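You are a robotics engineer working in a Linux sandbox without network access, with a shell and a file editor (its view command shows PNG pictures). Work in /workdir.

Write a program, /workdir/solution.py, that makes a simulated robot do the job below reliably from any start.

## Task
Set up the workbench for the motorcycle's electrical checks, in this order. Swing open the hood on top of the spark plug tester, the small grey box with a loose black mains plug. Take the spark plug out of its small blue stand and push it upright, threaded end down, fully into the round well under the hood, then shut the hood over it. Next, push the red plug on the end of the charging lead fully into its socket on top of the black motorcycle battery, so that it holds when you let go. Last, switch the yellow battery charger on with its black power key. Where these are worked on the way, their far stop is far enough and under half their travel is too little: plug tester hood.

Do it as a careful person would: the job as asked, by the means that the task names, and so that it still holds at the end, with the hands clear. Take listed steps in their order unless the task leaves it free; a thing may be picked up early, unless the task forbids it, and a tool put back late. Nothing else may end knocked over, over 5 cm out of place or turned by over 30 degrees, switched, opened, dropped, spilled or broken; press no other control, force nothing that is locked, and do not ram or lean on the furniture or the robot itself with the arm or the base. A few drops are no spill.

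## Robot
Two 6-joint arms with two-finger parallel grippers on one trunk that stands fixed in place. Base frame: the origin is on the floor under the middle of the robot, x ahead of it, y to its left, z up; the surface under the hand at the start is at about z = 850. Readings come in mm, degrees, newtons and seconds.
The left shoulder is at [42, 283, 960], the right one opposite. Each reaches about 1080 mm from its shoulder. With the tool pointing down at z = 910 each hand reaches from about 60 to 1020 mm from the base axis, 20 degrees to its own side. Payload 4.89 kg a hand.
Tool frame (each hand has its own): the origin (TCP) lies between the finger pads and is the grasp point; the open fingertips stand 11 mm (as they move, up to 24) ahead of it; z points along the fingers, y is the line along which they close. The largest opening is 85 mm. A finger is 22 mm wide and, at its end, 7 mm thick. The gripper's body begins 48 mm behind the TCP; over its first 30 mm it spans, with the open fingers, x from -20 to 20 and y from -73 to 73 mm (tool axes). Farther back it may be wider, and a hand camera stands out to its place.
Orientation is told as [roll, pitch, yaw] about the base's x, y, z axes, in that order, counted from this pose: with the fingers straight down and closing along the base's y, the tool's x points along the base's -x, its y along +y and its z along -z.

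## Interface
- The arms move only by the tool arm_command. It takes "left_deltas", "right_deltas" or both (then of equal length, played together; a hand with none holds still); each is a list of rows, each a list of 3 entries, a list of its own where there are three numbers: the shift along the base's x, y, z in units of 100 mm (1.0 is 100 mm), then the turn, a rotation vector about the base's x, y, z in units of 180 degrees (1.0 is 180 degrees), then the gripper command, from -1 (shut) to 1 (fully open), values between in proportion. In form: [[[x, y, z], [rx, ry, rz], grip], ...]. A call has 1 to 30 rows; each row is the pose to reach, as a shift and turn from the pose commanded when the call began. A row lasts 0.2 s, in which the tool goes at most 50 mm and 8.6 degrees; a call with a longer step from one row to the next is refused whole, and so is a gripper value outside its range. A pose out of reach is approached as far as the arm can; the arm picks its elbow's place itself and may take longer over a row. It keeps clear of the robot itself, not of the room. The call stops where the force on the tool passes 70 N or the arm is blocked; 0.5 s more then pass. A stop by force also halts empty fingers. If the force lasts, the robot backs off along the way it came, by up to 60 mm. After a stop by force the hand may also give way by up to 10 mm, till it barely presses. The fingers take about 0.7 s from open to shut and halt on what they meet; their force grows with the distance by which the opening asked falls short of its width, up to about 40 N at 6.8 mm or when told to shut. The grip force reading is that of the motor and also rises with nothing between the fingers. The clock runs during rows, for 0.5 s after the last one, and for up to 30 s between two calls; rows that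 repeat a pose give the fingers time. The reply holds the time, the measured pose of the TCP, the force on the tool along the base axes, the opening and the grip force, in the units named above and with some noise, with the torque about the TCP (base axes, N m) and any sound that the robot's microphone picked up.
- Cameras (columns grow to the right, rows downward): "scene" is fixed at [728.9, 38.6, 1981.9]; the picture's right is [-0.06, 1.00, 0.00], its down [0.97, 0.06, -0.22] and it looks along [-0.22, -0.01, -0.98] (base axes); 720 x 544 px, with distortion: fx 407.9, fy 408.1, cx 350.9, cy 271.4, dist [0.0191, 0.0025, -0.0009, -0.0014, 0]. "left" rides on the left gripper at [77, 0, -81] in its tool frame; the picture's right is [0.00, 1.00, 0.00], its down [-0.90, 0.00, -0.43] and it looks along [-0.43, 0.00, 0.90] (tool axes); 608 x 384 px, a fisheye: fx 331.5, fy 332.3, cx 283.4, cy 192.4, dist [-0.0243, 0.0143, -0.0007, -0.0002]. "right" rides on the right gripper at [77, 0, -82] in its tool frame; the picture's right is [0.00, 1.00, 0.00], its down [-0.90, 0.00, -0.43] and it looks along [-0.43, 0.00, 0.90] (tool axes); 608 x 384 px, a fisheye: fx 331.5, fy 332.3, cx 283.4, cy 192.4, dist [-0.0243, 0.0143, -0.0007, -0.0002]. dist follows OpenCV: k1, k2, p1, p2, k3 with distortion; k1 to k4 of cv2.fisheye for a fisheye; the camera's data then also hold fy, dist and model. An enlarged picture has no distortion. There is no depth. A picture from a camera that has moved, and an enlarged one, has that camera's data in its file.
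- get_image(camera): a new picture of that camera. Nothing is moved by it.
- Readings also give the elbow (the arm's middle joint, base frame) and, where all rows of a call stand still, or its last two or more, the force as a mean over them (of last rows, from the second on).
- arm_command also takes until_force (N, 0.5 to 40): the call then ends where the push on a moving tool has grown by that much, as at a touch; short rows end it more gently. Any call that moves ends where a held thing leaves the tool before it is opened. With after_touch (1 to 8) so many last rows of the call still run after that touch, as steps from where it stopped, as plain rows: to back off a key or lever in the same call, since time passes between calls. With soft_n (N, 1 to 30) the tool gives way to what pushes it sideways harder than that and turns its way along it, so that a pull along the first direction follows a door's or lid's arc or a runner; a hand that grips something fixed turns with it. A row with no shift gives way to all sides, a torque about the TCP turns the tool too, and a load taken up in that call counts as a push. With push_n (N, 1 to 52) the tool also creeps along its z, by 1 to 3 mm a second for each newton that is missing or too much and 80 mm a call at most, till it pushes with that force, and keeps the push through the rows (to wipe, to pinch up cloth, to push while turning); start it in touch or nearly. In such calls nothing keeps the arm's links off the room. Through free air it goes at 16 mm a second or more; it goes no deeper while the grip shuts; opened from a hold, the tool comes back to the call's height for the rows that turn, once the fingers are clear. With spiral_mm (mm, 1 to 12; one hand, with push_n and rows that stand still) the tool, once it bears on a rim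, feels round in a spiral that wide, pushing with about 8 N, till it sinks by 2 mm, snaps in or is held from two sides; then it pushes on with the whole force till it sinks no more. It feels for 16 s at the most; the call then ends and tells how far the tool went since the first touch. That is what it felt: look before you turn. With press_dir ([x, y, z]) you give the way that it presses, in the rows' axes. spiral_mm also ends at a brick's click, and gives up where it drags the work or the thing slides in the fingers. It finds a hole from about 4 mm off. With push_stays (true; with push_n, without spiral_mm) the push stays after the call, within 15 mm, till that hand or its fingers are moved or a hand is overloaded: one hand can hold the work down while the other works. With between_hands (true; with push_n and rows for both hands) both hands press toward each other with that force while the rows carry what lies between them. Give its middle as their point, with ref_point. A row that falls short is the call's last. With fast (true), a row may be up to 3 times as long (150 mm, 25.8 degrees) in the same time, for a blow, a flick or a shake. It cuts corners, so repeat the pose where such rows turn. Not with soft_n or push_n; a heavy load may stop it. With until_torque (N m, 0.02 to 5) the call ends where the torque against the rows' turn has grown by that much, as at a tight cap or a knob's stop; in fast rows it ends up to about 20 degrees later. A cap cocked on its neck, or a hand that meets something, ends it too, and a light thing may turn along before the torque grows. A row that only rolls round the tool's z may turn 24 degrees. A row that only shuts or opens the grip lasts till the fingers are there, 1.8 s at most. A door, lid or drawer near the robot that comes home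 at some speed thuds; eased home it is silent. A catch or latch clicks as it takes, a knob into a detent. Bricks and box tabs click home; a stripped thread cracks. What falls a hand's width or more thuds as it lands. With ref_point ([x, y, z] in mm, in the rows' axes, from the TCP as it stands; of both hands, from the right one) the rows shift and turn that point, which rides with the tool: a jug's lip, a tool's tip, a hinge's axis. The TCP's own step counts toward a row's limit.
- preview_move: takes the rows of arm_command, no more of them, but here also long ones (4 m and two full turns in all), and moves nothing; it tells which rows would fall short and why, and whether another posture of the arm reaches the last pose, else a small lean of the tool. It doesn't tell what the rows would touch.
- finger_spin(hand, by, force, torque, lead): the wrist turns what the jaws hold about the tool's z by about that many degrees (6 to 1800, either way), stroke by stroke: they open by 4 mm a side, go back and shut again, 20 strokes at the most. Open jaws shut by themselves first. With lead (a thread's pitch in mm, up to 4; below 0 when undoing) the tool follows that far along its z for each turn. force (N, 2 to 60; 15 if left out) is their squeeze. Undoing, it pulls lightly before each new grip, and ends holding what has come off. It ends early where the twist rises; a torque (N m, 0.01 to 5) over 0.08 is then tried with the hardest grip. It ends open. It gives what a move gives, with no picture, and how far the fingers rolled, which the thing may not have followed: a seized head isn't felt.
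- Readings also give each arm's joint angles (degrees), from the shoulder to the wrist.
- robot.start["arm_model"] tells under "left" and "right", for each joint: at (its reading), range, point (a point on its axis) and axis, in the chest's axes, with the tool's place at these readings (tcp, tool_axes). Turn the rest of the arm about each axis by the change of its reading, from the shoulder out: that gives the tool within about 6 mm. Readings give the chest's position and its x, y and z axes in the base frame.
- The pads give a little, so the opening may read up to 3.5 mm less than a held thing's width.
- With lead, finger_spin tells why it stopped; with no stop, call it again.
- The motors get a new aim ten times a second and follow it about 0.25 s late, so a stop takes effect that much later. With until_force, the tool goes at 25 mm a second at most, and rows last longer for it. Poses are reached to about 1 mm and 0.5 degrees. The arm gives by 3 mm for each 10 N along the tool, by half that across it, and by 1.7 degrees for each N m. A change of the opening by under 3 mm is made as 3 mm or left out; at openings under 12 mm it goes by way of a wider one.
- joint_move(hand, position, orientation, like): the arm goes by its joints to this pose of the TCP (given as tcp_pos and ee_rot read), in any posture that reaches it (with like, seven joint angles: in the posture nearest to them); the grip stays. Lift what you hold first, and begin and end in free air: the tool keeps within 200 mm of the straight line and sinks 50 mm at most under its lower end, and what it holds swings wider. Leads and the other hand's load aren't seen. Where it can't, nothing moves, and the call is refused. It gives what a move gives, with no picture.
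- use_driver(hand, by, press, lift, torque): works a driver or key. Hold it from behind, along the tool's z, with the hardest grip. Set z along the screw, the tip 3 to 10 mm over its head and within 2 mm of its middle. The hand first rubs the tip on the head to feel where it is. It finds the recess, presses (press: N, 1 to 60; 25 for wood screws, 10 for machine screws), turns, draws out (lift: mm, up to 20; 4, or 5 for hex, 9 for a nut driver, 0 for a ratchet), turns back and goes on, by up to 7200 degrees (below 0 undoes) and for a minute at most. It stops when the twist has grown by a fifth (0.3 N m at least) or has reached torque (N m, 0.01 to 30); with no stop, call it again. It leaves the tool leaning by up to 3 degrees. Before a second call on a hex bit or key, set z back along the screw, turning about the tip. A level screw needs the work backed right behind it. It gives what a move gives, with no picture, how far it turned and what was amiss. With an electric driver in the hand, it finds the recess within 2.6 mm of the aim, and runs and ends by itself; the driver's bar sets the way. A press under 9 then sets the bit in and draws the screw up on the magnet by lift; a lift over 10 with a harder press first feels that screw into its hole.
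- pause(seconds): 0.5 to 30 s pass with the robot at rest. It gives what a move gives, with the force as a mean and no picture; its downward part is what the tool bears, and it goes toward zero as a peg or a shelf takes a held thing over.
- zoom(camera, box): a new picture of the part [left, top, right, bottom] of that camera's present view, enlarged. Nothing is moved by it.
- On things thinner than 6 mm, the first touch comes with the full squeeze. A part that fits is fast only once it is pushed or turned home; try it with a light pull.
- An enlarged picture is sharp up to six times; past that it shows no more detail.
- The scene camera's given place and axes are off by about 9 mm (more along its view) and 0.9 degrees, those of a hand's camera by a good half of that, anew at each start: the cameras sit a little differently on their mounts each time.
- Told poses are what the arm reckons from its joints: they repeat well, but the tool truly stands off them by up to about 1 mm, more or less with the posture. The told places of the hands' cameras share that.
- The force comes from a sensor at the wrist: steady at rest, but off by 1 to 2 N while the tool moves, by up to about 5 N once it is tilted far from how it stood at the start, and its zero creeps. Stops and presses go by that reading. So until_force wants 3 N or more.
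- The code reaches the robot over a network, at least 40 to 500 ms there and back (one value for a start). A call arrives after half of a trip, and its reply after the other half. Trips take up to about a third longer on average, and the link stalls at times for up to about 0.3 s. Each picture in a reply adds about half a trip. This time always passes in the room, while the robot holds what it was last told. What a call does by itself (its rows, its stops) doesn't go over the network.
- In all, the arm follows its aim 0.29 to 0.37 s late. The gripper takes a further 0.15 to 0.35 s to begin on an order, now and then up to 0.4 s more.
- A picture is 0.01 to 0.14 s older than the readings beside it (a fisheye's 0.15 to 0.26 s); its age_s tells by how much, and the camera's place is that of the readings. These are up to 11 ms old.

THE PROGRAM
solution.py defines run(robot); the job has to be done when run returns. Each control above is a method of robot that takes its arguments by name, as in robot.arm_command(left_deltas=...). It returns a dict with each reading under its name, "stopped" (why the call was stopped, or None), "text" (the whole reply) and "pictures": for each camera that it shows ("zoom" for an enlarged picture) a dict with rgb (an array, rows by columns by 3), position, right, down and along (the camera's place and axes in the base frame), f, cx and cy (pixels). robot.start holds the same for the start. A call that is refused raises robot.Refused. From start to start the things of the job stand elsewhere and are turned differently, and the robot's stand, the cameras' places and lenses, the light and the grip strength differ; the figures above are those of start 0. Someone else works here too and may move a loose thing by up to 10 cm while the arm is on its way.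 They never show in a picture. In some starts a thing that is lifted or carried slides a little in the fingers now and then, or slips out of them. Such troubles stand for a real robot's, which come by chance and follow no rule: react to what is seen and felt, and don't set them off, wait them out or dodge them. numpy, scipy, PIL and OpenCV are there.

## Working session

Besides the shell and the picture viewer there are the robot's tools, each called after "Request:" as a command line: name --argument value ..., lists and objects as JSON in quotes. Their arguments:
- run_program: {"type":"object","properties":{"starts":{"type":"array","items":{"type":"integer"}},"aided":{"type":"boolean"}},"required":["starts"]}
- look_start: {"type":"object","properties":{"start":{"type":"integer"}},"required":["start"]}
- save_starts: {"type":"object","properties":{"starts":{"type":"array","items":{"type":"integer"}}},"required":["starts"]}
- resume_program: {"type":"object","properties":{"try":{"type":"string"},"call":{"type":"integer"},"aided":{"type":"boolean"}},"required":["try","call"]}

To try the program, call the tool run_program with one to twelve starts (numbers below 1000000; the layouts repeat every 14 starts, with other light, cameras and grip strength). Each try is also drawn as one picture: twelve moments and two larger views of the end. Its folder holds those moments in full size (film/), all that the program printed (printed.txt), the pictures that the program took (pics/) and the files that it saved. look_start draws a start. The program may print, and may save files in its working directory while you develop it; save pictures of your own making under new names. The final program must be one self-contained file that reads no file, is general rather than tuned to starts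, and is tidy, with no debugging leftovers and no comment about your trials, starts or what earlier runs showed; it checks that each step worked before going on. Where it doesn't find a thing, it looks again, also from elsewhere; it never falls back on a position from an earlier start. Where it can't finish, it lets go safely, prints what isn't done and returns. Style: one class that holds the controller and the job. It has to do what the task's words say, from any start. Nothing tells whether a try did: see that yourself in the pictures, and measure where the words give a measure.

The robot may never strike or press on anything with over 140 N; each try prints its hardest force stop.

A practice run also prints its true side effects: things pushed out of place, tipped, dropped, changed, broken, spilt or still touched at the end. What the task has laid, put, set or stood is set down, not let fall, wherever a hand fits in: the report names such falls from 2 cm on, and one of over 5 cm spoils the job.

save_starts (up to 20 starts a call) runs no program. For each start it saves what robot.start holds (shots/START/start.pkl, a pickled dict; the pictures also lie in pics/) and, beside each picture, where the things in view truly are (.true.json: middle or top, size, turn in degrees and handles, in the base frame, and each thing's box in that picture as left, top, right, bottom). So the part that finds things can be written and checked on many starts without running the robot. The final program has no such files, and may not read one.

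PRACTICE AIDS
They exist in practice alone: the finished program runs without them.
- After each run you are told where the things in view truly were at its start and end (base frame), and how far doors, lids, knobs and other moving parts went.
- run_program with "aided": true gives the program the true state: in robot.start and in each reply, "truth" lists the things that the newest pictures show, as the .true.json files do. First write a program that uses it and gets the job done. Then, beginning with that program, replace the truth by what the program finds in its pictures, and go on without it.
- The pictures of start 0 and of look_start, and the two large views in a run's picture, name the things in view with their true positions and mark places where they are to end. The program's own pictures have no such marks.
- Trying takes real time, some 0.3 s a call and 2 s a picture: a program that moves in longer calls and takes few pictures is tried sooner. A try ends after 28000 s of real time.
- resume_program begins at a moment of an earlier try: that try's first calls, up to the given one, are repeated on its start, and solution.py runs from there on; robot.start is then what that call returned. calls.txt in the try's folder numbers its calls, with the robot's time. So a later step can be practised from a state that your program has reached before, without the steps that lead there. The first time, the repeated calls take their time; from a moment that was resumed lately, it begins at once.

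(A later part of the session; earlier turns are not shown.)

Request:
run_program --starts '[21,16,28,29,31]' --aided true

```text
start 21: the program ran to its end; ended at 841 s after 667 calls; force stops 0; side effects: spark plug was dropped, not set down; picture: runs/019_start21/film.png
truly, at the start (base frame, mm): plug tester hood middle [385.0, -50.0, 973.0], turned to -0.0 degrees (shut 0.0, open 80.0); spark plug middle [420.0, 192.0, 896.0], turned -90.0 degrees; plug tester well top [400.0, -50.0, 910.0], turned -90.0 degrees; motorcycle battery middle [714.0, 168.0, 921.0], turned 89.0 degrees; charger power key middle [935.0, 108.0, 924.0], slid to -0.0 (shut 0.0, open 2.0); plug test key middle [310.0, -99.0, 911.0], slid to -0.0 (shut 0.0, open 2.0); spark plug tester middle [364.0, -50.0, 889.0], turned -90.0 degrees; spark plug tester plug middle [440.0, -200.0, 871.0], turned -90.0 degrees; spark plug tester cord middle [391.0, -159.0, 868.0]; sponge middle [530.0, -205.0, 866.0]; copper paste tin middle [525.0, 260.0, 863.0], turned -90.0 degrees; wire brush middle [625.0, -110.0, 870.0], turned -90.0 degrees; spark plug stand middle [420.0, 170.0, 861.0], turned -90.0 degrees; radiator cap middle [635.0, 330.0, 856.0], turned -90.0 degrees; bronze bush middle [720.0, 350.0, 890.0], slid to 0.0 (shut 0.0, open 26.0); front sprocket middle [700.0, -70.0, 854.0], turned -90.0 degrees
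truly, at the end (base frame, mm): plug tester hood middle [489.0, -51.0, 975.0], turned to 80.0 degrees (shut 0.0, open 80.0); spark plug middle [392.0, 90.0, 891.0], turned -89.0 degrees; plug tester well top [400.0, -50.0, 910.0], turned -90.0 degrees; motorcycle battery middle [714.0, 168.0, 921.0], turned 89.0 degrees; charger power key middle [935.0, 108.0, 924.0], slid to -0.0 (shut 0.0, open 2.0); measuring jug middle [530.0, -570.0, 922.0], turned -90.0 degrees; lid middle [540.0, -750.0, 1065.0], turned 180.0 degrees; bronze bush middle [720.0, 350.0, 890.0], slid to 0.0 (shut 0.0, open 26.0); brake disc middle [570.0, -370.0, 852.0], turned -90.0 degrees; press ram middle [910.0, 390.0, 1045.0], slid to 0.0 (shut 0.0, open 36.0); radiator cap middle [635.0, 330.0, 856.0], turned -90.0 degrees; red workshop rag middle [600.0, 554.0, 855.0], its own corners [[470.0, 679.0, 853.0], [472.0, 432.0, 855.0], [729.0, 432.0, 853.0], [730.0, 680.0, 854.0]], 97% lying open; copper paste tin middle [525.0, 260.0, 863.0], turned -90.0 degrees; suspension rocker middle [720.0, 350.0, 864.0], turned -90.0 degrees; press lever middle [986.0, 340.0, 1190.0], turned to 0.0 degrees (shut 0.0, open 114.0); M10 hex bolt middle [670.0, -564.0, 858.0], turned -10.0 degrees
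truly, parts that move: plug tester hood turns from 0 (shut) to 80 (open) degrees: -0 at the start, -0 to 80 on the way, 80 at the end; charger power key slides from 0 (shut) to 2 (open) mm: -0 at the start, -0 to -0 on the way, -0 at the end; plug test key slides from 0 (shut) to 2 (open) mm: -0 at the start, -0 to -0 on the way, -0 at the end; bronze bush slides from 0 (shut) to 26 (open) mm: 0 at the start, 0 to 0 on the way, 0 at the end; press ram slides from 0 (shut) to 36 (open) mm: 0 at the start, 0 to 0 on the way, 0 at the end; press lever turns from 0 (shut) to 114 (open) degrees: 0 at the start, 0 to 0 on the way, 0 at the end; bath timer dial turns from 0 (shut) to 90 (open) degrees: 0 at the start, 0 to 0 on the way, 0 at the end; bath start key slides from 0 (shut) to 2 (open) mm: -0 at the start, -0 to -0 on the way, -0 at the end
Could not push the spark plug into the well: it slipped out of the fingers
Could not push the spark plug into the well: the spark plug is nowhere to be seen
Could not push the spark plug into the well: the spark plug is nowhere to be seen
Could not push the spark plug into the well: the spark plug is nowhere to be seen
Could not push the spark plug into the well: the spark plug is nowhere to be seen
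Not done: push the spark plug into the well; shut the tester's hood; push the charging plug into the battery; switch the charger on

start 16: the program ran to its end; ended at 530 s after 340 calls; force stops 0; side effects: none; picture: runs/019_start16/film.png
truly, at the start (base frame, mm): plug tester hood middle [385.0, -100.0, 973.0], turned to -0.0 degrees (shut 0.0, open 80.0); spark plug middle [420.0, 142.0, 896.0], turned -90.0 degrees; plug tester well top [400.0, -100.0, 910.0], turned -90.0 degrees; motorcycle battery middle [690.0, 87.0, 921.0], turned -179.0 degrees; charger power key middle [935.0, 58.0, 924.0], slid to -0.0 (shut 0.0, open 2.0); spark plug tester plug middle [440.0, -250.0, 871.0], turned -90.0 degrees; sponge middle [530.0, -255.0, 866.0]; copper paste tin middle [525.0, 210.0, 863.0], turned -90.0 degrees; wire brush middle [625.0, -160.0, 870.0], turned -90.0 degrees; spark plug tester cord middle [391.0, -209.0, 868.0]; plug test key middle [310.0, -149.0, 911.0], slid to -0.0 (shut 0.0, open 2.0); spark plug stand middle [420.0, 120.0, 861.0], turned -90.0 degrees; radiator cap middle [635.0, 280.0, 856.0], turned -90.0 degrees; spark plug tester middle [364.0, -100.0, 889.0], turned -90.0 degrees; spanner middle [580.0, 70.0, 854.0], turned -90.0 degrees; bronze bush middle [720.0, 300.0, 890.0], slid to 0.0 (shut 0.0, open 26.0)
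truly, at the end (base frame, mm): plug tester hood middle [386.0, -100.0, 973.0], turned to -0.0 degrees (shut 0.0, open 80.0); spark plug middle [400.0, -100.0, 951.0], turned -90.0 degrees; plug tester well top [401.0, -100.0, 910.0], turned -90.0 degrees; motorcycle battery middle [690.0, 87.0, 921.0], turned -179.0 degrees; charger power key middle [935.0, 58.0, 924.0], slid to -0.0 (shut 0.0, open 2.0); measuring jug middle [530.0, -620.0, 922.0], turned -90.0 degrees; brake disc middle [570.0, -420.0, 852.0], turned -90.0 degrees; red workshop rag middle [600.0, 504.0, 855.0], its own corners [[470.0, 629.0, 853.0], [472.0, 382.0, 855.0], [729.0, 382.0, 853.0], [730.0, 630.0, 854.0]], 97% lying open; press ram middle [910.0, 340.0, 1045.0], slid to 0.0 (shut 0.0, open 36.0); bronze bush middle [720.0, 300.0, 890.0], slid to 0.0 (shut 0.0, open 26.0); lid middle [540.0, -800.0, 1065.0], turned 180.0 degrees; sponge middle [530.0, -255.0, 866.0]; spark plug tester plug middle [440.0, -250.0, 871.0], turned -90.0 degrees; radiator cap middle [635.0, 280.0, 856.0], turned -90.0 degrees; brake pad middle [740.0, -375.0, 855.0], turned -90.0 degrees; suspension rocker middle [720.0, 300.0, 864.0], turned -90.0 degrees
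truly, parts that move: plug tester hood turns from 0 (shut) to 80 (open) degrees: -0 at the start, -0 to 80 on the way, -0 at the end; charger power key slides from 0 (shut) to 2 (open) mm: -0 at the start, -0 to 1.5 on the way, -0 at the end; plug test key slides from 0 (shut) to 2 (open) mm: -0 at the start, -0 to -0 on the way, -0 at the end; bronze bush slides from 0 (shut) to 26 (open) mm: 0 at the start, 0 to 0 on the way, 0 at the end; press ram slides from 0 (shut) to 36 (open) mm: 0 at the start, 0 to 0 on the way, 0 at the end; bath start key slides from 0 (shut) to 2 (open) mm: -0 at the start, -0 to -0 on the way, -0 at the end; bath timer dial turns from 0 (shut) to 90 (open) degrees: 0 at the start, 0 to 0 on the way, 0 at the end; high tension contact slides from 0 (shut) to 5 (open) mm: -0 at the start, -0 to -0 on the way, -0 at the end
Could not push the spark plug into the well: it slipped out of the fingers
Could not push the charging plug into the battery: it slipped out of the fingers
The workbench is set up.

start 28: the program ran to its end; ended at 908 s after 724 calls; force stops 0; side effects: charge plug tipped; picture: runs/019_start28/film.png
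truly, at the start (base frame, mm): plug tester hood middle [385.0, -50.0, 973.0], turned to -0.0 degrees (shut 0.0, open 80.0); spark plug middle [420.0, 192.0, 896.0], turned -90.0 degrees; plug tester well top [400.0, -50.0, 910.0], turned -90.0 degrees; motorcycle battery middle [682.0, 155.0, 921.0], turned -85.0 degrees; charger power key middle [935.0, 108.0, 924.0], slid to -0.0 (shut 0.0, open 2.0); plug test key middle [310.0, -99.0, 911.0], slid to -0.0 (shut 0.0, open 2.0); copper paste tin middle [525.0, 260.0, 863.0], turned -90.0 degrees; spark plug tester middle [364.0, -50.0, 889.0], turned -90.0 degrees; spark plug stand middle [420.0, 170.0, 861.0], turned -90.0 degrees; spark plug tester plug middle [440.0, -200.0, 871.0], turned -90.0 degrees; spark plug tester cord middle [391.0, -159.0, 868.0]; radiator cap middle [635.0, 330.0, 856.0], turned -90.0 degrees; bronze bush middle [720.0, 350.0, 890.0], slid to 0.0 (shut 0.0, open 26.0)
truly, at the end (base frame, mm): plug tester hood middle [385.0, -50.0, 973.0], turned to -0.0 degrees (shut 0.0, open 80.0); spark plug middle [399.0, -50.0, 951.0], turned -89.0 degrees; plug tester well top [400.0, -50.0, 910.0], turned -90.0 degrees; motorcycle battery middle [682.0, 155.0, 921.0], turned -85.0 degrees; charger power key middle [935.0, 108.0, 924.0], slid to -0.0 (shut 0.0, open 2.0); measuring jug middle [530.0, -570.0, 922.0], turned -90.0 degrees; lid middle [540.0, -750.0, 1065.0], turned 180.0 degrees; bronze bush middle [720.0, 350.0, 890.0], slid to 0.0 (shut 0.0, open 26.0); brake disc middle [570.0, -370.0, 852.0], turned -90.0 degrees; press ram middle [910.0, 390.0, 1045.0], slid to 0.0 (shut 0.0, open 36.0); charging plug middle [681.0, 123.0, 994.0], turned -115.0 degrees; radiator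 cap middle [635.0, 330.0, 856.0], turned -90.0 degrees; red workshop rag middle [600.0, 554.0, 855.0], its own corners [[470.0, 679.0, 853.0], [472.0, 432.0, 855.0], [729.0, 432.0, 853.0], [730.0, 680.0, 854.0]], 97% lying open; copper paste tin middle [525.0, 260.0, 863.0], turned -90.0 degrees; suspension rocker middle [720.0, 350.0, 864.0], turned -90.0 degrees; press lever middle [986.0, 340.0, 1190.0], turned to 0.0 degrees (shut 0.0, open 114.0)
truly, parts that move: plug tester hood turns from 0 (shut) to 80 (open) degrees: -0 at the start, -0 to 80 on the way, -0 at the end; charger power key slides from 0 (shut) to 2 (open) mm: -0 at the start, -0 to -0 on the way, -0 at the end; plug test key slides from 0 (shut) to 2 (open) mm: -0 at the start, -0 to -0 on the way, -0 at the end; bronze bush slides from 0 (shut) to 26 (open) mm: 0 at the start, 0 to 0 on the way, 0 at the end; press ram slides from 0 (shut) to 36 (open) mm: 0 at the start, 0 to 0 on the way, 0 at the end; press lever turns from 0 (shut) to 114 (open) degrees: 0 at the start, 0 to 0 on the way, 0 at the end; bath timer dial turns from 0 (shut) to 90 (open) degrees: 0 at the start, 0 to 0 on the way, 0 at the end; bath start key slides from 0 (shut) to 2 (open) mm: -0 at the start, -0 to -0 on the way, -0 at the end
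Could not push the spark plug into the well: it slipped out of the fingers
Could not push the charging plug into the battery: it slipped out of the fingers
Could not push the charging plug into the battery: the charging plug is nowhere to be seen
Could not push the charging plug into the battery: the charging plug is nowhere to be seen
Could not push the charging plug into the battery: the charging plug is nowhere to be seen
Could not push the charging plug into the battery: the charging plug is nowhere to be seen
Not done: push the charging plug into the battery; switch the charger on

start 29: the program ran to its end; ended at 352 s after 233 calls; force stops 0; side effects: none; picture: runs/019_start29/film.png
truly, at the start (base frame, mm): plug tester hood middle [385.0, -50.0, 973.0], turned to -0.0 degrees (shut 0.0, open 80.0); spark plug middle [420.0, 193.0, 896.0], turned -90.0 degrees; plug tester well top [400.0, -50.0, 910.0], turned -90.0 degrees; motorcycle battery middle [684.0, 176.0, 921.0], turned 89.0 degrees; charger power key middle [935.0, 108.0, 924.0], slid to -0.0 (shut 0.0, open 2.0); plug test key middle [310.0, -99.0, 911.0], slid to -0.0 (shut 0.0, open 2.0); spark plug tester middle [364.0, -50.0, 889.0], turned -90.0 degrees; copper paste tin middle [525.0, 260.0, 863.0], turned -90.0 degrees; spark plug tester cord middle [391.0, -159.0, 868.0]; spark plug tester plug middle [440.0, -200.0, 871.0], turned -90.0 degrees; spark plug stand middle [420.0, 170.0, 861.0], turned -90.0 degrees; radiator cap middle [635.0, 330.0, 856.0], turned -90.0 degrees; spanner middle [580.0, 120.0, 854.0], turned -90.0 degrees; bronze bush middle [720.0, 350.0, 890.0], slid to 0.0 (shut 0.0, open 26.0); sponge middle [530.0, -205.0, 866.0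]
truly, at the end (base frame, mm): plug tester hood middle [489.0, -50.0, 975.0], turned to 80.0 degrees (shut 0.0, open 80.0); spark plug middle [408.0, 151.0, 914.0], turned -90.0 degrees; plug tester well top [400.0, -50.0, 910.0], turned -90.0 degrees; motorcycle battery middle [684.0, 176.0, 921.0], turned 89.0 degrees; charger power key middle [935.0, 108.0, 924.0], slid to -0.0 (shut 0.0, open 2.0); measuring jug middle [530.0, -570.0, 922.0], turned -90.0 degrees; lid middle [540.0, -750.0, 1065.0], turned -180.0 degrees; bronze bush middle [720.0, 350.0, 890.0], slid to 0.0 (shut 0.0, open 26.0); brake disc middle [570.0, -370.0, 852.0], turned -90.0 degrees; press ram middle [910.0, 390.0, 1045.0], slid to 0.0 (shut 0.0, open 36.0); radiator cap middle [635.0, 330.0, 856.0], turned -90.0 degrees; red workshop rag middle [600.0, 554.0, 855.0], its own corners [[470.0, 679.0, 853.0], [472.0, 432.0, 855.0], [729.0, 433.0, 853.0], [730.0, 680.0, 854.0]], 97% lying open; copper paste tin middle [525.0, 260.0, 863.0], turned -90.0 degrees; suspension rocker middle [720.0, 350.0, 864.0], turned -90.0 degrees; press lever middle [986.0, 340.0, 1190.0], turned to 0.0 degrees (shut 0.0, open 114.0); M10 hex bolt middle [670.0, -563.0, 858.0], turned -10.0 degrees
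truly, parts that move: plug tester hood turns from 0 (shut) to 80 (open) degrees: -0 at the start, -0 to 80 on the way, 80 at the end; charger power key slides from 0 (shut) to 2 (open) mm: -0 at the start, -0 to -0 on the way, -0 at the end; plug test key slides from 0 (shut) to 2 (open) mm: -0 at the start, -0 to -0 on the way, -0 at the end; bronze bush slides from 0 (shut) to 26 (open) mm: 0 at the start, 0 to 0 on the way, 0 at the end; press ram slides from 0 (shut) to 36 (open) mm: 0 at the start, 0 to 0 on the way, 0 at the end; press lever turns from 0 (shut) to 114 (open) degrees: 0 at the start, 0 to 0 on the way, 0 at the end; bath timer dial turns from 0 (shut) to 90 (open) degrees: 0 at the start, 0 to 0 on the way, 0 at the end; bath start key slides from 0 (shut) to 2 (open) mm: -0 at the start, -0 to -0 on the way, -0 at the end
Could not push the spark plug into the well: it slipped out of the fingers
Could not push the spark plug into the well: the spark plug is no longer where it was
Could not push the spark plug into the well: the spark plug is no longer where it was
Could not push the spark plug into the well: the spark plug is no longer where it was
Could not push the spark plug into the well: the spark plug is no longer where it was
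Not done: push the spark plug into the well; shut the tester's hood; push the charging plug into the battery; switch the charger on

start 31: the program ran to its end; ended at 530 s after 342 calls; force stops 0; side effects: none; picture: runs/019_start31/film.png
truly, at the start (base frame, mm): plug tester hood middle [385.0, -50.0, 973.0], turned to -0.0 degrees (shut 0.0, open 80.0); spark plug middle [420.0, 192.0, 896.0], turned -90.0 degrees; plug tester well top [400.0, -50.0, 910.0], turned -90.0 degrees; motorcycle battery middle [676.0, 195.0, 921.0], turned 86.0 degrees; charger power key middle [935.0, 108.0, 924.0], slid to -0.0 (shut 0.0, open 2.0); copper paste tin middle [525.0, 260.0, 863.0], turned -90.0 degrees; plug test key middle [310.0, -99.0, 911.0], slid to -0.0 (shut 0.0, open 2.0); radiator cap middle [635.0, 330.0, 856.0], turned -90.0 degrees; bronze bush middle [720.0, 350.0, 890.0], slid to 0.0 (shut 0.0, open 26.0); spark plug tester middle [364.0, -50.0, 889.0], turned -90.0 degrees; spark plug stand middle [420.0, 170.0, 861.0], turned -90.0 degrees; suspension rocker middle [720.0, 350.0, 864.0], turned -90.0 degrees; spark plug tester cord middle [391.0, -159.0, 868.0]; spark plug tester plug middle [440.0, -200.0, 871.0], turned -90.0 degrees; spanner middle [580.0, 120.0, 854.0], turned -90.0 degrees; press ram middle [910.0, 390.0, 1045.0], slid to 0.0 (shut 0.0, open 36.0)
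truly, at the end (base frame, mm): plug tester hood middle [385.0, -50.0, 973.0], turned to 0.0 degrees (shut 0.0, open 80.0); spark plug middle [398.0, -49.0, 951.0], turned -90.0 degrees; plug tester well top [400.0, -50.0, 910.0], turned -90.0 degrees; motorcycle battery middle [676.0, 195.0, 921.0], turned 86.0 degrees; charger power key middle [935.0, 108.0, 924.0], slid to -0.0 (shut 0.0, open 2.0); charging plug middle [677.0, 195.0, 993.0], turned -88.0 degrees; measuring jug middle [530.0, -570.0, 922.0], turned -90.0 degrees; lid middle [540.0, -750.0, 1065.0], turned 180.0 degrees; bronze bush middle [720.0, 350.0, 890.0], slid to 0.0 (shut 0.0, open 26.0); brake disc middle [570.0, -370.0, 852.0], turned -90.0 degrees; press ram middle [910.0, 390.0, 1045.0], slid to 0.0 (shut 0.0, open 36.0); radiator cap middle [635.0, 330.0, 856.0], turned -90.0 degrees; red workshop rag middle [600.0, 554.0, 855.0], its own corners [[470.0, 679.0, 853.0], [472.0, 432.0, 855.0], [729.0, 432.0, 853.0], [730.0, 680.0, 854.0]], 97% lying open; copper paste tin middle [525.0, 260.0, 863.0], turned -90.0 degrees; suspension rocker middle [720.0, 350.0, 864.0], turned -90.0 degrees; M10 hex bolt middle [670.0, -564.0, 858.0], turned -10.0 degrees
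truly, parts that move: plug tester hood turns from 0 (shut) to 80 (open) degrees: -0 at the start, -0 to 80 on the way, 0 at the end; charger power key slides from 0 (shut) to 2 (open) mm: -0 at the start, -0 to 1.4 on the way, -0 at the end; plug test key slides from 0 (shut) to 2 (open) mm: -0 at the start, -0 to -0 on the way, -0 at the end; bronze bush slides from 0 (shut) to 26 (open) mm: 0 at the start, 0 to 0 on the way, 0 at the end; press ram slides from 0 (shut) to 36 (open) mm: 0 at the start, 0 to 0 on the way, 0 at the end; press lever turns from 0 (shut) to 114 (open) degrees: 0 at the start, 0 to 0 on the way, 0 at the end; bath timer dial turns from 0 (shut) to 90 (open) degrees: 0 at the start, 0 to 0 on the way, 0 at the end; bath start key slides from 0 (shut) to 2 (open) mm: -0 at the start, -0 to -0 on the way, -0 at the end
Could not push the spark plug into the well: it slipped out of the fingers
Could not push the charging plug into the battery: it slipped out of the fingers
The workbench is set up.
```

```bash
cd /workdir && for s in 21 16 28 29 31; do echo "--- $s"; grep -A22 DROP runs/019_start$s/log.txt | grep -v ' spot \|tester q\|battery q\|stand q' | cut -c1-150 | head -34; done
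```

```text
--- 21
DROP spark plug row 9 11 [369.   18.2 164. ]
!! Could not push the spark plug into the well: it slipped out of the fingers
  v39 #133 check r spark plug q0.05 NO [400.3 -50.4 909.9] [-30.6   0.1   0.2] err [   8.3 -140.6   59.9] tilt 0
  v42 #143 check l spark plug q0.15 NO [415.7 187.4 855. ] [ 0.3 -0.   0. ] err [23.7 97.4  5. ] tilt 0
  v44 #151 check r spark plug q0.34 NO [379.7  77.  862. ] [-139.   85.  180.] err [ 18.5  13.8 -32.6] tilt 0
  v45 #153 check r spark plug q0.24 NO [306.  -90.7 922. ] [114.2  85.  180. ] err [ -69.2 -218.    27.4] tilt 0
  v46 #155 check r spark plug q0.21 NO [ 314.  -114.1  862. ] [157.3  85.  180. ] err [ -40.3 -219.9  -32.6] tilt 0
  v47 #157 check r spark plug q0.29 NO [301.8 -42.2 862. ] [ 97.2  85.  180. ] err [ -85.1 -172.7  -32.6] tilt 0
  v49 #163 check s spark plug q0.41 NO [577.9 120.3 861.4] [-89.7  85.  180. ] err [185.7  71.2 -33.2] tilt 0
  v50 #165 check s spark plug q0.40 NO [592.  122.8 920.1] [ -89.5   85.  -180. ] err [199.6  73.6  25.5] tilt 0
  v51 #167 check s spark plug q0.22 NO [413.1 444.9 919.8] [ -6.5  85.  180. ] err [-19.5 359.5  25.3] tilt 0
  v52 #169 check s spark plug q0.24 NO [725.6 297.2 863.9] [ -92.2   85.  -180. ] err [335.2 248.  -30.6] tilt 0
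  v53 #171 check s spark plug q0.15 NO [ 386.2 -189.7  920.8] [-166.6   85.  -180. ] err [  33.9 -270.3   26.2] tilt 0
  v54 #173 check s spark plug q0.23 NO [1046.9 -293.1  863.5] [ 122.3   85.  -180. ] err [ 676.7 -417.6  -31. ] tilt 0
  v55 #175 check s spark plug q0.14 NO [ 368.8 -213.9  859.6] [-165.1   85.   180. ] err [  16.3 -293.4  -35. ] tilt 0
  v56 #177 check s spark plug q0.12 NO [ 646.  -119.9  922.6] [117.2  85.  180. ] err [ 272.6 -246.2   28. ] tilt 0
  v57 #179 check s spark plug q0.11 NO [643.3 -91.5 921.7] [ 114.6   85.  -180. ] err [ 268.3 -218.7   27.1] tilt 0
  v58 #181 check s spark plug q0.10 NO [ 631.7 -112.1  861.9] [ 115.7   85.  -180. ] err [ 257.5 -238.8  -32.7] tilt 0
--- 16
DROP spark plug row 3 11 [415.6 142.3 164. ]
!! Could not push the spark plug into the well: it slipped out of the fingers
  v39 #133 check r spark plug q0.05 NO [400.3 -99.6 910.6] [-31.2   0.2   0.2] err [ -19.6 -242.8   55.6] tilt 0
  v42 #143 check l spark plug q0.87  [420.4 143.1 855. ] [-0.7 -0.1  0.1] err [ 0.4  0.1 -0. ] tilt 0
  choose left [415.4 143.  917.3] [ -0.  -15.1   0.1] clear 20.1
  v43 #150 check l spark plug q0.79  [420.3 142.6 855. ] [-1.2 -0.2  0.1] err [ 0.2 -0.4 -0. ] tilt 0
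  v44 #158 check l spark plug q0.82  [364.8 -59.8 952.7] [-1.8  0.4  0.1] err [0.  0.1 0.7] tilt 1
     hold [80, 82, 80, 22, 20, 18] [-0.1 -0.1  1. ] before err [ 0.1  0.4 -0.2] tilt 1
   #165 l [ 396.5 -100.1  972.8] [  0.  -15.9   0.2] F [0.2 0.  1.2] w 12.0  stopped in row 19 (left hand): touch; the commanded pose now lies on t
   #166 l [ 396.5 -100.5  972.6] [  0.  -16.1   0.3] F [-0.6  1.5 15.3] w 12.4 PUSH 
  v49 #181 check l spark plug q0.79  [ 401.1 -100.   911.6] [29.8 -0.   0. ] err [0.1 0.  1.6] tilt 0
== #181 shut the tester's hood
--
DROP charging plug row 10 13 [668.3  48.9 201. ]
!! Could not push the charging plug into the battery: it slipped out of the fingers
  v65 #254 check l charging plug q0.11 NO [690.9  85.9 990.5] [175.2  -0.5   0.1] err [-56.  119.9 140.5] tilt 0
  v67 #260 check l charging plug q0.93  [747.7 -34.3 850. ] [9.1 0.  0. ] err [ 0.7 -0.3  0. ] tilt 0
  v69 #268 check r charging plug q0.89  [746.7 -33.2 850. ] [7.7 0.  0. ] err [-0.3  0.8  0. ] tilt 0
  choose left [737.9 -36.8 888.7] [ 22.7 -30.    0. ] clear 23.0
  v70 #277 check l charging plug q0.95  [747.7 -33.6 850. ] [ 6.6 -0.1  0. ] err [ 0.6  0.4 -0. ] tilt 0
  v71 #286 check l charging plug q1.00  [ 643.3  109.4 1013.1] [ 8.3  0.3 -0. ] err [1.3 0.4 0.1] tilt 0
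     hold [100, 100, 100, 40, 26, 22] [0.1 0.  0.6] before err [ 1.2  0.4 -0.5] tilt 0
   #293 l [ 681.3   83.1 1024.4] [  0.1 -30.5  22.2] F [ 0.  -1.1 -1.1] w 23.1  stopped in row 11 (left hand): touch; the commanded pose now lies on t
   #294 l [ 680.7   83.3 1016.6] [ -0.6 -31.6  22.8] F [-1.2  2.1 30.4] w 23.1 PUSH  heard: snap
  v76 #310 check l charging plug q0.73  [689.9  86.  977.6] [-165.7    0.     0.5] err [ 0.8 -0.8 -0.4] tilt 0
== #310 switch the charger on
  v78 #316 check l charger q0.99  [959.4  99.7 850. ] [-0.  0.  0.] err [-0.6 -0.3]
--- 28
DROP spark plug row 5 11 [399.5 135.1 164. ]
!! Could not push the spark plug into the well: it slipped out of the fingers
  v39 #133 check r spark plug q0.05 NO [400.  -49.9 910.2] [119.5  -0.2  -0.1] err [ -20.  -243.    55.2] tilt 0
  v42 #143 check l spark plug q0.91  [420.4 193.  855. ] [-0.9 -0.1  0.1] err [ 0.3 -0.1 -0. ] tilt 0
  choose left [415.3 192.9 917.3] [ -0.  -15.1   0.1] clear 20.1
  v43 #150 check l spark plug q0.71  [420.3 193.1 855. ] [-1.9 -0.3  0.1] err [ 0.1 -0.  -0. ] tilt 0
  v44 #158 check l spark plug q0.99  [365.7  -9.5 953.3] [-2.2 -0.2  0.2] err [0.6 1.3 1.3] tilt 1
     hold [99, 99, 99, 46, 29, 24] [-0.2 -0.3  1.2] before err [0.8 1.8 0.1] tilt 1
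   #165 l [396.1 -49.1 972.3] [ -0.7 -14.9   0. ] F [0.4 0.2 1.4] w 12.1  stopped in row 18 (left hand): touch; the commanded pose now lies on t
   #166 l [396.1 -49.5 972.2] [ -0.7 -15.2   0. ] F [-0.4  2.5 14.2] w 12.1 PUSH 
  v49 #181 check l spark plug q0.76  [400.5 -49.7 911.1] [-59.9   0.    0.2] err [-0.6  0.2  1.1] tilt 0
== #181 shut the tester's hood
--
DROP charging plug row 14 15 [622.1 154.2 220. ]
!! Could not push the charging plug into the battery: it slipped out of the fingers
  v65 #254 check l charging plug q0.12 NO [682.1 155.3 975.1] [-76.2  -0.    0. ] err [ 1.1 32.3 -3.9] tilt 45
  v67 #260 check l charging plug q0.34 NO [682.4 127.1 975. ] [-35.7   0.    0. ] err [ 1.4  4.1 -4. ] tilt 45
  v68 #262 check l charging plug q0.13 NO [653.8 232.6 850. ] [-152.4    0.     0. ] err [ -27.2  109.6 -129. ] tilt 45
  v70 #268 check s charging plug q0.31 NO [679.5 125.5 979.3] [132.3   0.    0. ] err [-1.5  2.5  0.3] tilt 45
  v71 #270 check s charging plug q0.35 NO [1032.1  334.   975.4] [162.9  -0.   -0. ] err [351.1 211.   -3.6] tilt 45
  v72 #272 check s charging plug q0.36 NO [754.1 135.4 850. ] [-40.  -0.  -0.] err [  73.1   12.4 -129. ] tilt 45
  v73 #274 check s charging plug q0.24 NO [746.7 131.1 850.7] [116.9   0.    0. ] err [  65.7    8.1 -128.3] tilt 45
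  v74 #276 check s charging plug q0.17 NO [1010.2  277.4  975.9] [-106.2    0.    -0. ] err [329.2 154.4  -3.1] tilt 45
  v75 #278 check s charging plug q0.21 NO [ 156.7 -255.2  975.1] [-98.9  -0.   -0. ] err [-524.3 -378.2   -3.9] tilt 45
  v76 #280 check s charging plug q0.18 NO [1124.9  306.5  850.6] [-114.6    0.    -0. ] err [ 443.9  183.5 -128.4] tilt 45
  v77 #282 check s charging plug q0.27 NO [ 154.4 -295.1  849. ] [-94.4  -0.    0. ] err [-526.6 -418.1 -130. ] tilt 45
  v79 #288 check l charging plug q0.22 NO [684.8 126.7 975. ] [147.1   0.    0. ] err [ 3.8  3.7 -4. ] tilt 45
  v80 #290 check l charging plug q0.31 NO [646.2 216.3 850. ] [30.8  0.   0. ] err [ -34.8   93.3 -129. ] tilt 45
  v81 #292 check l charging plug q0.18 NO [656.2  88.  850. ] [-11.7   0.    0. ] err [ -24.8  -35.  -129. ] tilt 45
  v82 #294 check l charging plug q0.21 NO [582.1 204.5 975. ] [171.5   0.    0. ] err [-98.9  81.5  -4. ] tilt 45
  v83 #296 check l charging plug q0.23 NO [211.6 128.1 975. ] [-105.9    0.     0. ] err [-469.4    5.1   -4. ] tilt 45
  v84 #298 check l charging plug q0.23 NO [188.8 108.6 850. ] [-92.6   0.    0. ] err [-492.2  -14.4 -129. ] tilt 45
--- 29
DROP spark plug row 6 11 [392.  105.2 164. ]
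!! Could not push the spark plug into the well: it slipped out of the fingers
  v39 #133 check r spark plug q0.05 NO [399.7 -50.3 910.4] [-150.8    0.    -0.1] err [  -8.2 -201.4   37.4] tilt 0
  v42 #143 check l spark plug q0.53  [414.6 150.1 855. ] [0.8 0.  0.1] err [  6.7  -1.  -18. ] tilt 0
  choose left [409.8 150.  917.4] [ -0.  -15.    0.1] clear 20.2
  v43 #150 check l spark plug q0.27 NO [412.6 151.2 855. ] [1.2 0.1 0.1] err [  4.6   0.2 -18. ] tilt 0
!! Could not push the spark plug into the well: the spark plug is no longer where it was
  v46 #160 check r spark plug q0.05 NO [399.6 -50.3 910.3] [29.2  0.   0.1] err [  -8.4 -201.4   37.3] tilt 0
  v49 #170 check l spark plug q0.54  [414.6 150.  855. ] [0.8 0.  0.1] err [  6.6  -1.1 -18. ] tilt 0
  choose left [409.7 149.9 917.4] [ -0.  -15.    0.1] clear 20.2
  v50 #177 check l spark plug q0.27 NO [412.3 151.2 855. ] [1.2 0.  0.1] err [  4.3   0.1 -18. ] tilt 0
!! Could not push the spark plug into the well: the spark plug is no longer where it was
  v53 #187 check r spark plug q0.05 NO [400.  -50.2 910.6] [149.5  -0.1  -0.1] err [  -8.  -201.3   37.6] tilt 0
--- 31
DROP spark plug row 3 11 [415.1 192.6 164. ]
!! Could not push the spark plug into the well: it slipped out of the fingers
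  v39 #133 check r spark plug q0.05 NO [399.6 -49.9 910.3] [29.  -0.1  0.3] err [ -20.3 -243.2   55.3] tilt 0
  v42 #143 check l spark plug q0.83  [419.7 193.6 855. ] [ 0.1 -0.   0.1] err [-0.3  0.5 -0. ] tilt 0
  choose left [414.7 193.5 917.3] [ -0.  -15.    0.1] clear 20.2
  v43 #150 check l spark plug q0.74  [420.3 193.5 855. ] [ 0.2 -0.2  0.1] err [ 0.1  0.4 -0. ] tilt 0
  v44 #158 check l spark plug q0.95  [365.3  -9.6 951.9] [ 0.2  0.2 -0.3] err [ 1.4 -0.4 -0.1] tilt 1
     hold [94, 92, 93, 95, 30, 22] [ 0.2  0.2 -0.2] before err [ 1.  -0.9  0.1] tilt 1
   #165 l [395.1 -49.7 972.3] [  0.3 -15.3  -0.3] F [-0.7  0.7  0.4] w 12.5  stopped in row 19 (left hand): touch; the commanded pose now lies on t
   #166 l [395.5 -50.2 972.1] [  0.3 -15.3  -0.3] F [-1.3  2.5 14.7] w 12.5 PUSH 
  v49 #180 check l spark plug q0.73  [399.7 -49.8 908.1] [-150.7   -0.     0.3] err [ 0.7 -0.6 -1.9] tilt 0
== #180 shut the tester's hood
--
DROP charging plug row 11 15 [682.5 160.9 199. ]
!! Could not push the charging plug into the battery: it slipped out of the fingers
  v65 #249 check l charging plug q0.14 NO [675.9 194.6 972.4] [101.    0.1  -0.2] err [-75.1 165.7 122.4] tilt 0
  v67 #255 check l charging plug q0.17 NO [553.6 225.  850. ] [69.6  0.   0. ] err [-197.4  196.     0. ] tilt 0
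  v68 #257 check l charging plug q0.11 NO [611.7 295.6 850. ] [-8.7  0.   0. ] err [-139.3  266.6    0. ] tilt 0
  v69 #259 check l charging plug q0.20 NO [768.4 264.5 850. ] [-3.1  0.   0. ] err [ 17.4 235.5   0. ] tilt 0
  v70 #261 check l charging plug q0.20 NO [585.2 193.5 850. ] [-100.3    0.     0. ] err [-165.8  164.5    0. ] tilt 0
  v71 #263 check l charging plug q0.18 NO [723.6 220.1 850. ] [-88.5   0.    0. ] err [-27.4 191.1   0. ] tilt 0
  v73 #269 check s charging plug q0.86  [742.4  31.8 844.1] [ 2.6  0.1 -0.2] err [-8.6  2.8 -5.9] tilt 0
  v75 #275 check l charging plug q0.89  [751.6  29.4 850. ] [1.1 0.  0. ] err [0.6 0.4 0. ] tilt 0
  choose left [751.6  29.4 887. ] [1.1 0.  0. ] clear 27.4
  v76 #282 check l charging plug q0.92  [751.7  29.2 850. ] [ 0.7 -0.1 -0. ] err [0.7 0.2 0. ] tilt 0
  v77 #290 check l charging plug q0.86  [ 639.7  233.  1011.4] [ 1.3 -0.1  0.2] err [ 0.7 -0.  -0.6] tilt 0
     hold [85, 85, 85, 85, 44, 25] [-0.2 -0.  -0.3] before err [ 0.9  0.1 -0.3] tilt 0
   #297 l [ 676.1  194.7 1022.3] [ 0.  -0.1  1.3] F [ 0.8  0.8 -1.2] w 24.0  stopped in row 12 (left hand): touch; the commanded pose now lies on t
   #298 l [ 676.7  194.7 1015.3] [ 0.  -0.5  1.3] F [-4.2  2.2 29.6] w 24.0 PUSH  heard: snap
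```

```bash
cd /workdir && ls runs/011_start11 | head -20; grep -n -i 'slip\|left the\|leaves\|lost\|thud' -r runs/011_start11/printed.txt runs/011_start11/log.txt runs/011_start11/calls.txt 2>/dev/null | cut -c1-300 | head; tail -32 runs/011_start11/log.txt | cut -c1-220; tail -25 runs/011_start11/calls.txt | cut -c1-200
```

```text
00_scene0.pkl
01_cal_right0.pkl
02_cal_right1.pkl
03_cal_right2.pkl
04_cal_right3.pkl
05_cal_right4.pkl
06_cal_right5.pkl
07_hood0.pkl
08_pre0.pkl
09_after0.pkl
10_cal_left0.pkl
11_cal_left1.pkl
12_cal_left2.pkl
13_cal_left3.pkl
14_cal_left4.pkl
15_cal_left5.pkl
16_tester_open.pkl
17_well.pkl
18_stand.pkl
19_stand_near.pkl
runs/011_start11/log.txt:33:STOP 185.2 [749.7, 35.2, 1008.4] [-0.1, 0.1, 55.2] F [0.0, 0.1, 0.4] w 0.0 stopped in row 4 (left hand): the held thing left the tool; the commanded pose is now the  []
hood 80.0 0
  moved sp0 spark plug [420.0, 192.0, 896.0] -> [420.0, 192.0, 896.0] -90.0 1
   in hand sp0 [ -0.5  -0.1 -21.2] 1 w 12.5
  moved sp1 spark plug [420.0, 192.0, 896.0] -> [420.0, 192.0, 991.0] -90.0 1
   in hand sp1 [  0.   -0.1 -21.3] 1 w 12.5
  moved sp2 spark plug [420.0, 192.0, 991.0] -> [400.0, -51.0, 990.0] -90.0 1
   in hand sp2 [ -0.2  -0.7 -21.7] 1 w 12.5
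  moved sp3 spark plug [400.0, -51.0, 990.0] -> [400.0, -49.0, 979.0] -90.0 1
   in hand sp3 [  0.   -0.7 -21.1] 1 w 12.5
touch 102.2 [400.3, -49.1, 972.3] [0.0, 0.1, -0.1] F [-0.1, 0.1, 0.9] w 12.5 stopped in row 12 (left hand): the force on the tool changed by as much as was asked; the  []
  moved sp4 spark plug [400.0, -49.0, 979.0] -> [400.0, -50.0, 951.0] -90.0 1
   in hand sp4 [ -0.3  -0.9 -21.3] 1 w 12.5
push 104.2 [400.5, -49.3, 972.2] [0.0, 0.1, -0.1] F [-1.6, 1.8, 14.6] w 12.5  []
open 106.1 [400.6, -49.4, 972.3] [0.0, 0.1, -0.1] F [-0.4, 0.2, 0.5] w 34.8  []
up 107.6 [400.6, -49.5, 1026.0] [0.0, 0.1, -0.1] F [-0.6, -0.1, 0.2] w 34.8  []
  moved obs3 spark plug [400.0, -50.0, 951.0] -> [400.0, -49.0, 951.0] -90.0 0
spark {'name': 'spark plug', 'centre': [400.0, -49.0, 951.0], 'size': [20.0, 21.0, 82.0], 'yaw': -90.0, 'tilt': 0, 'foot_top_z': [910.0, 992.0]}
tab 134.2 [524.0, -50.0, 1055.8] [0.1, 34.9, -0.1] F [-1.2, 1.3, 1.2] w 29.9  []
arc 139.6 [319.3, -50.1, 1029.7] [0.0, -40.7, -0.1] F [2.2, -0.9, 0.0] w 29.9  []
end 142.0 [312.9, -49.9, 1022.7] [0.0, -44.8, -0.1] F [2.2, -2.2, -1.3] w 29.9 stopped in row 9 (right hand): the force on the tool changed by as much as was asked; the  []
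  moved prepress spark plug [400.0, -49.0, 951.0] -> [399.0, -49.0, 951.0] -90.0 1
hood 0.7 1
press 154.3 [346.1, -50.2, 1037.7] [0.0, 0.2, -0.1] F [-0.4, 0.5, 0.5] w 0.0 stopped in row 16 (right hand): the force on the tool changed by as much as was asked; the []
  moved after80 spark plug [399.0, -49.0, 951.0] -> [399.0, -49.0, 951.0] -90.0 2
hood -0.0 2
grasp yaw 55 0.0 18.198187147715323
   in hand rp0 [  1.    0.9 -22.3] 0 w 23.7
  moved rp1 charging plug [752.0, 36.0, 865.0] -> [752.0, 36.0, 925.0] -87.0 0
   in hand rp1 [  1.3   0.8 -21.8] 0 w 23.7
STOP 185.2 [749.7, 35.2, 1008.4] [-0.1, 0.1, 55.2] F [0.0, 0.1, 0.4] w 0.0 stopped in row 4 (left hand): the held thing left the tool; the commanded pose is now the  []
[]
stopped
95 148.4 s arm_command
96 148.4 s zoom
97 150.4 s arm_command
98 154.3 s arm_command
99 155.6 s arm_command
100 156.8 s arm_command
101 156.9 s zoom
102 158.2 s arm_command
103 161.7 s arm_command
104 164.6 s arm_command
105 164.7 s zoom
106 166.2 s arm_command
107 166.3 s zoom
108 168.1 s arm_command
109 169.1 s arm_command
110 169.2 s zoom
111 171.8 s arm_command
112 177.2 s arm_command
113 177.3 s zoom
114 180.2 s arm_command
115 181.9 s arm_command
116 182.0 s zoom
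117 183.8 s arm_command
118 183.8 s zoom
119 185.2 s arm_command
```

```bash
cd /workdir && python show.py 019_start21 44 49 019_start29 42 43 019_start28 67 79 70 019_start16 71
```

```text
(no output)
```

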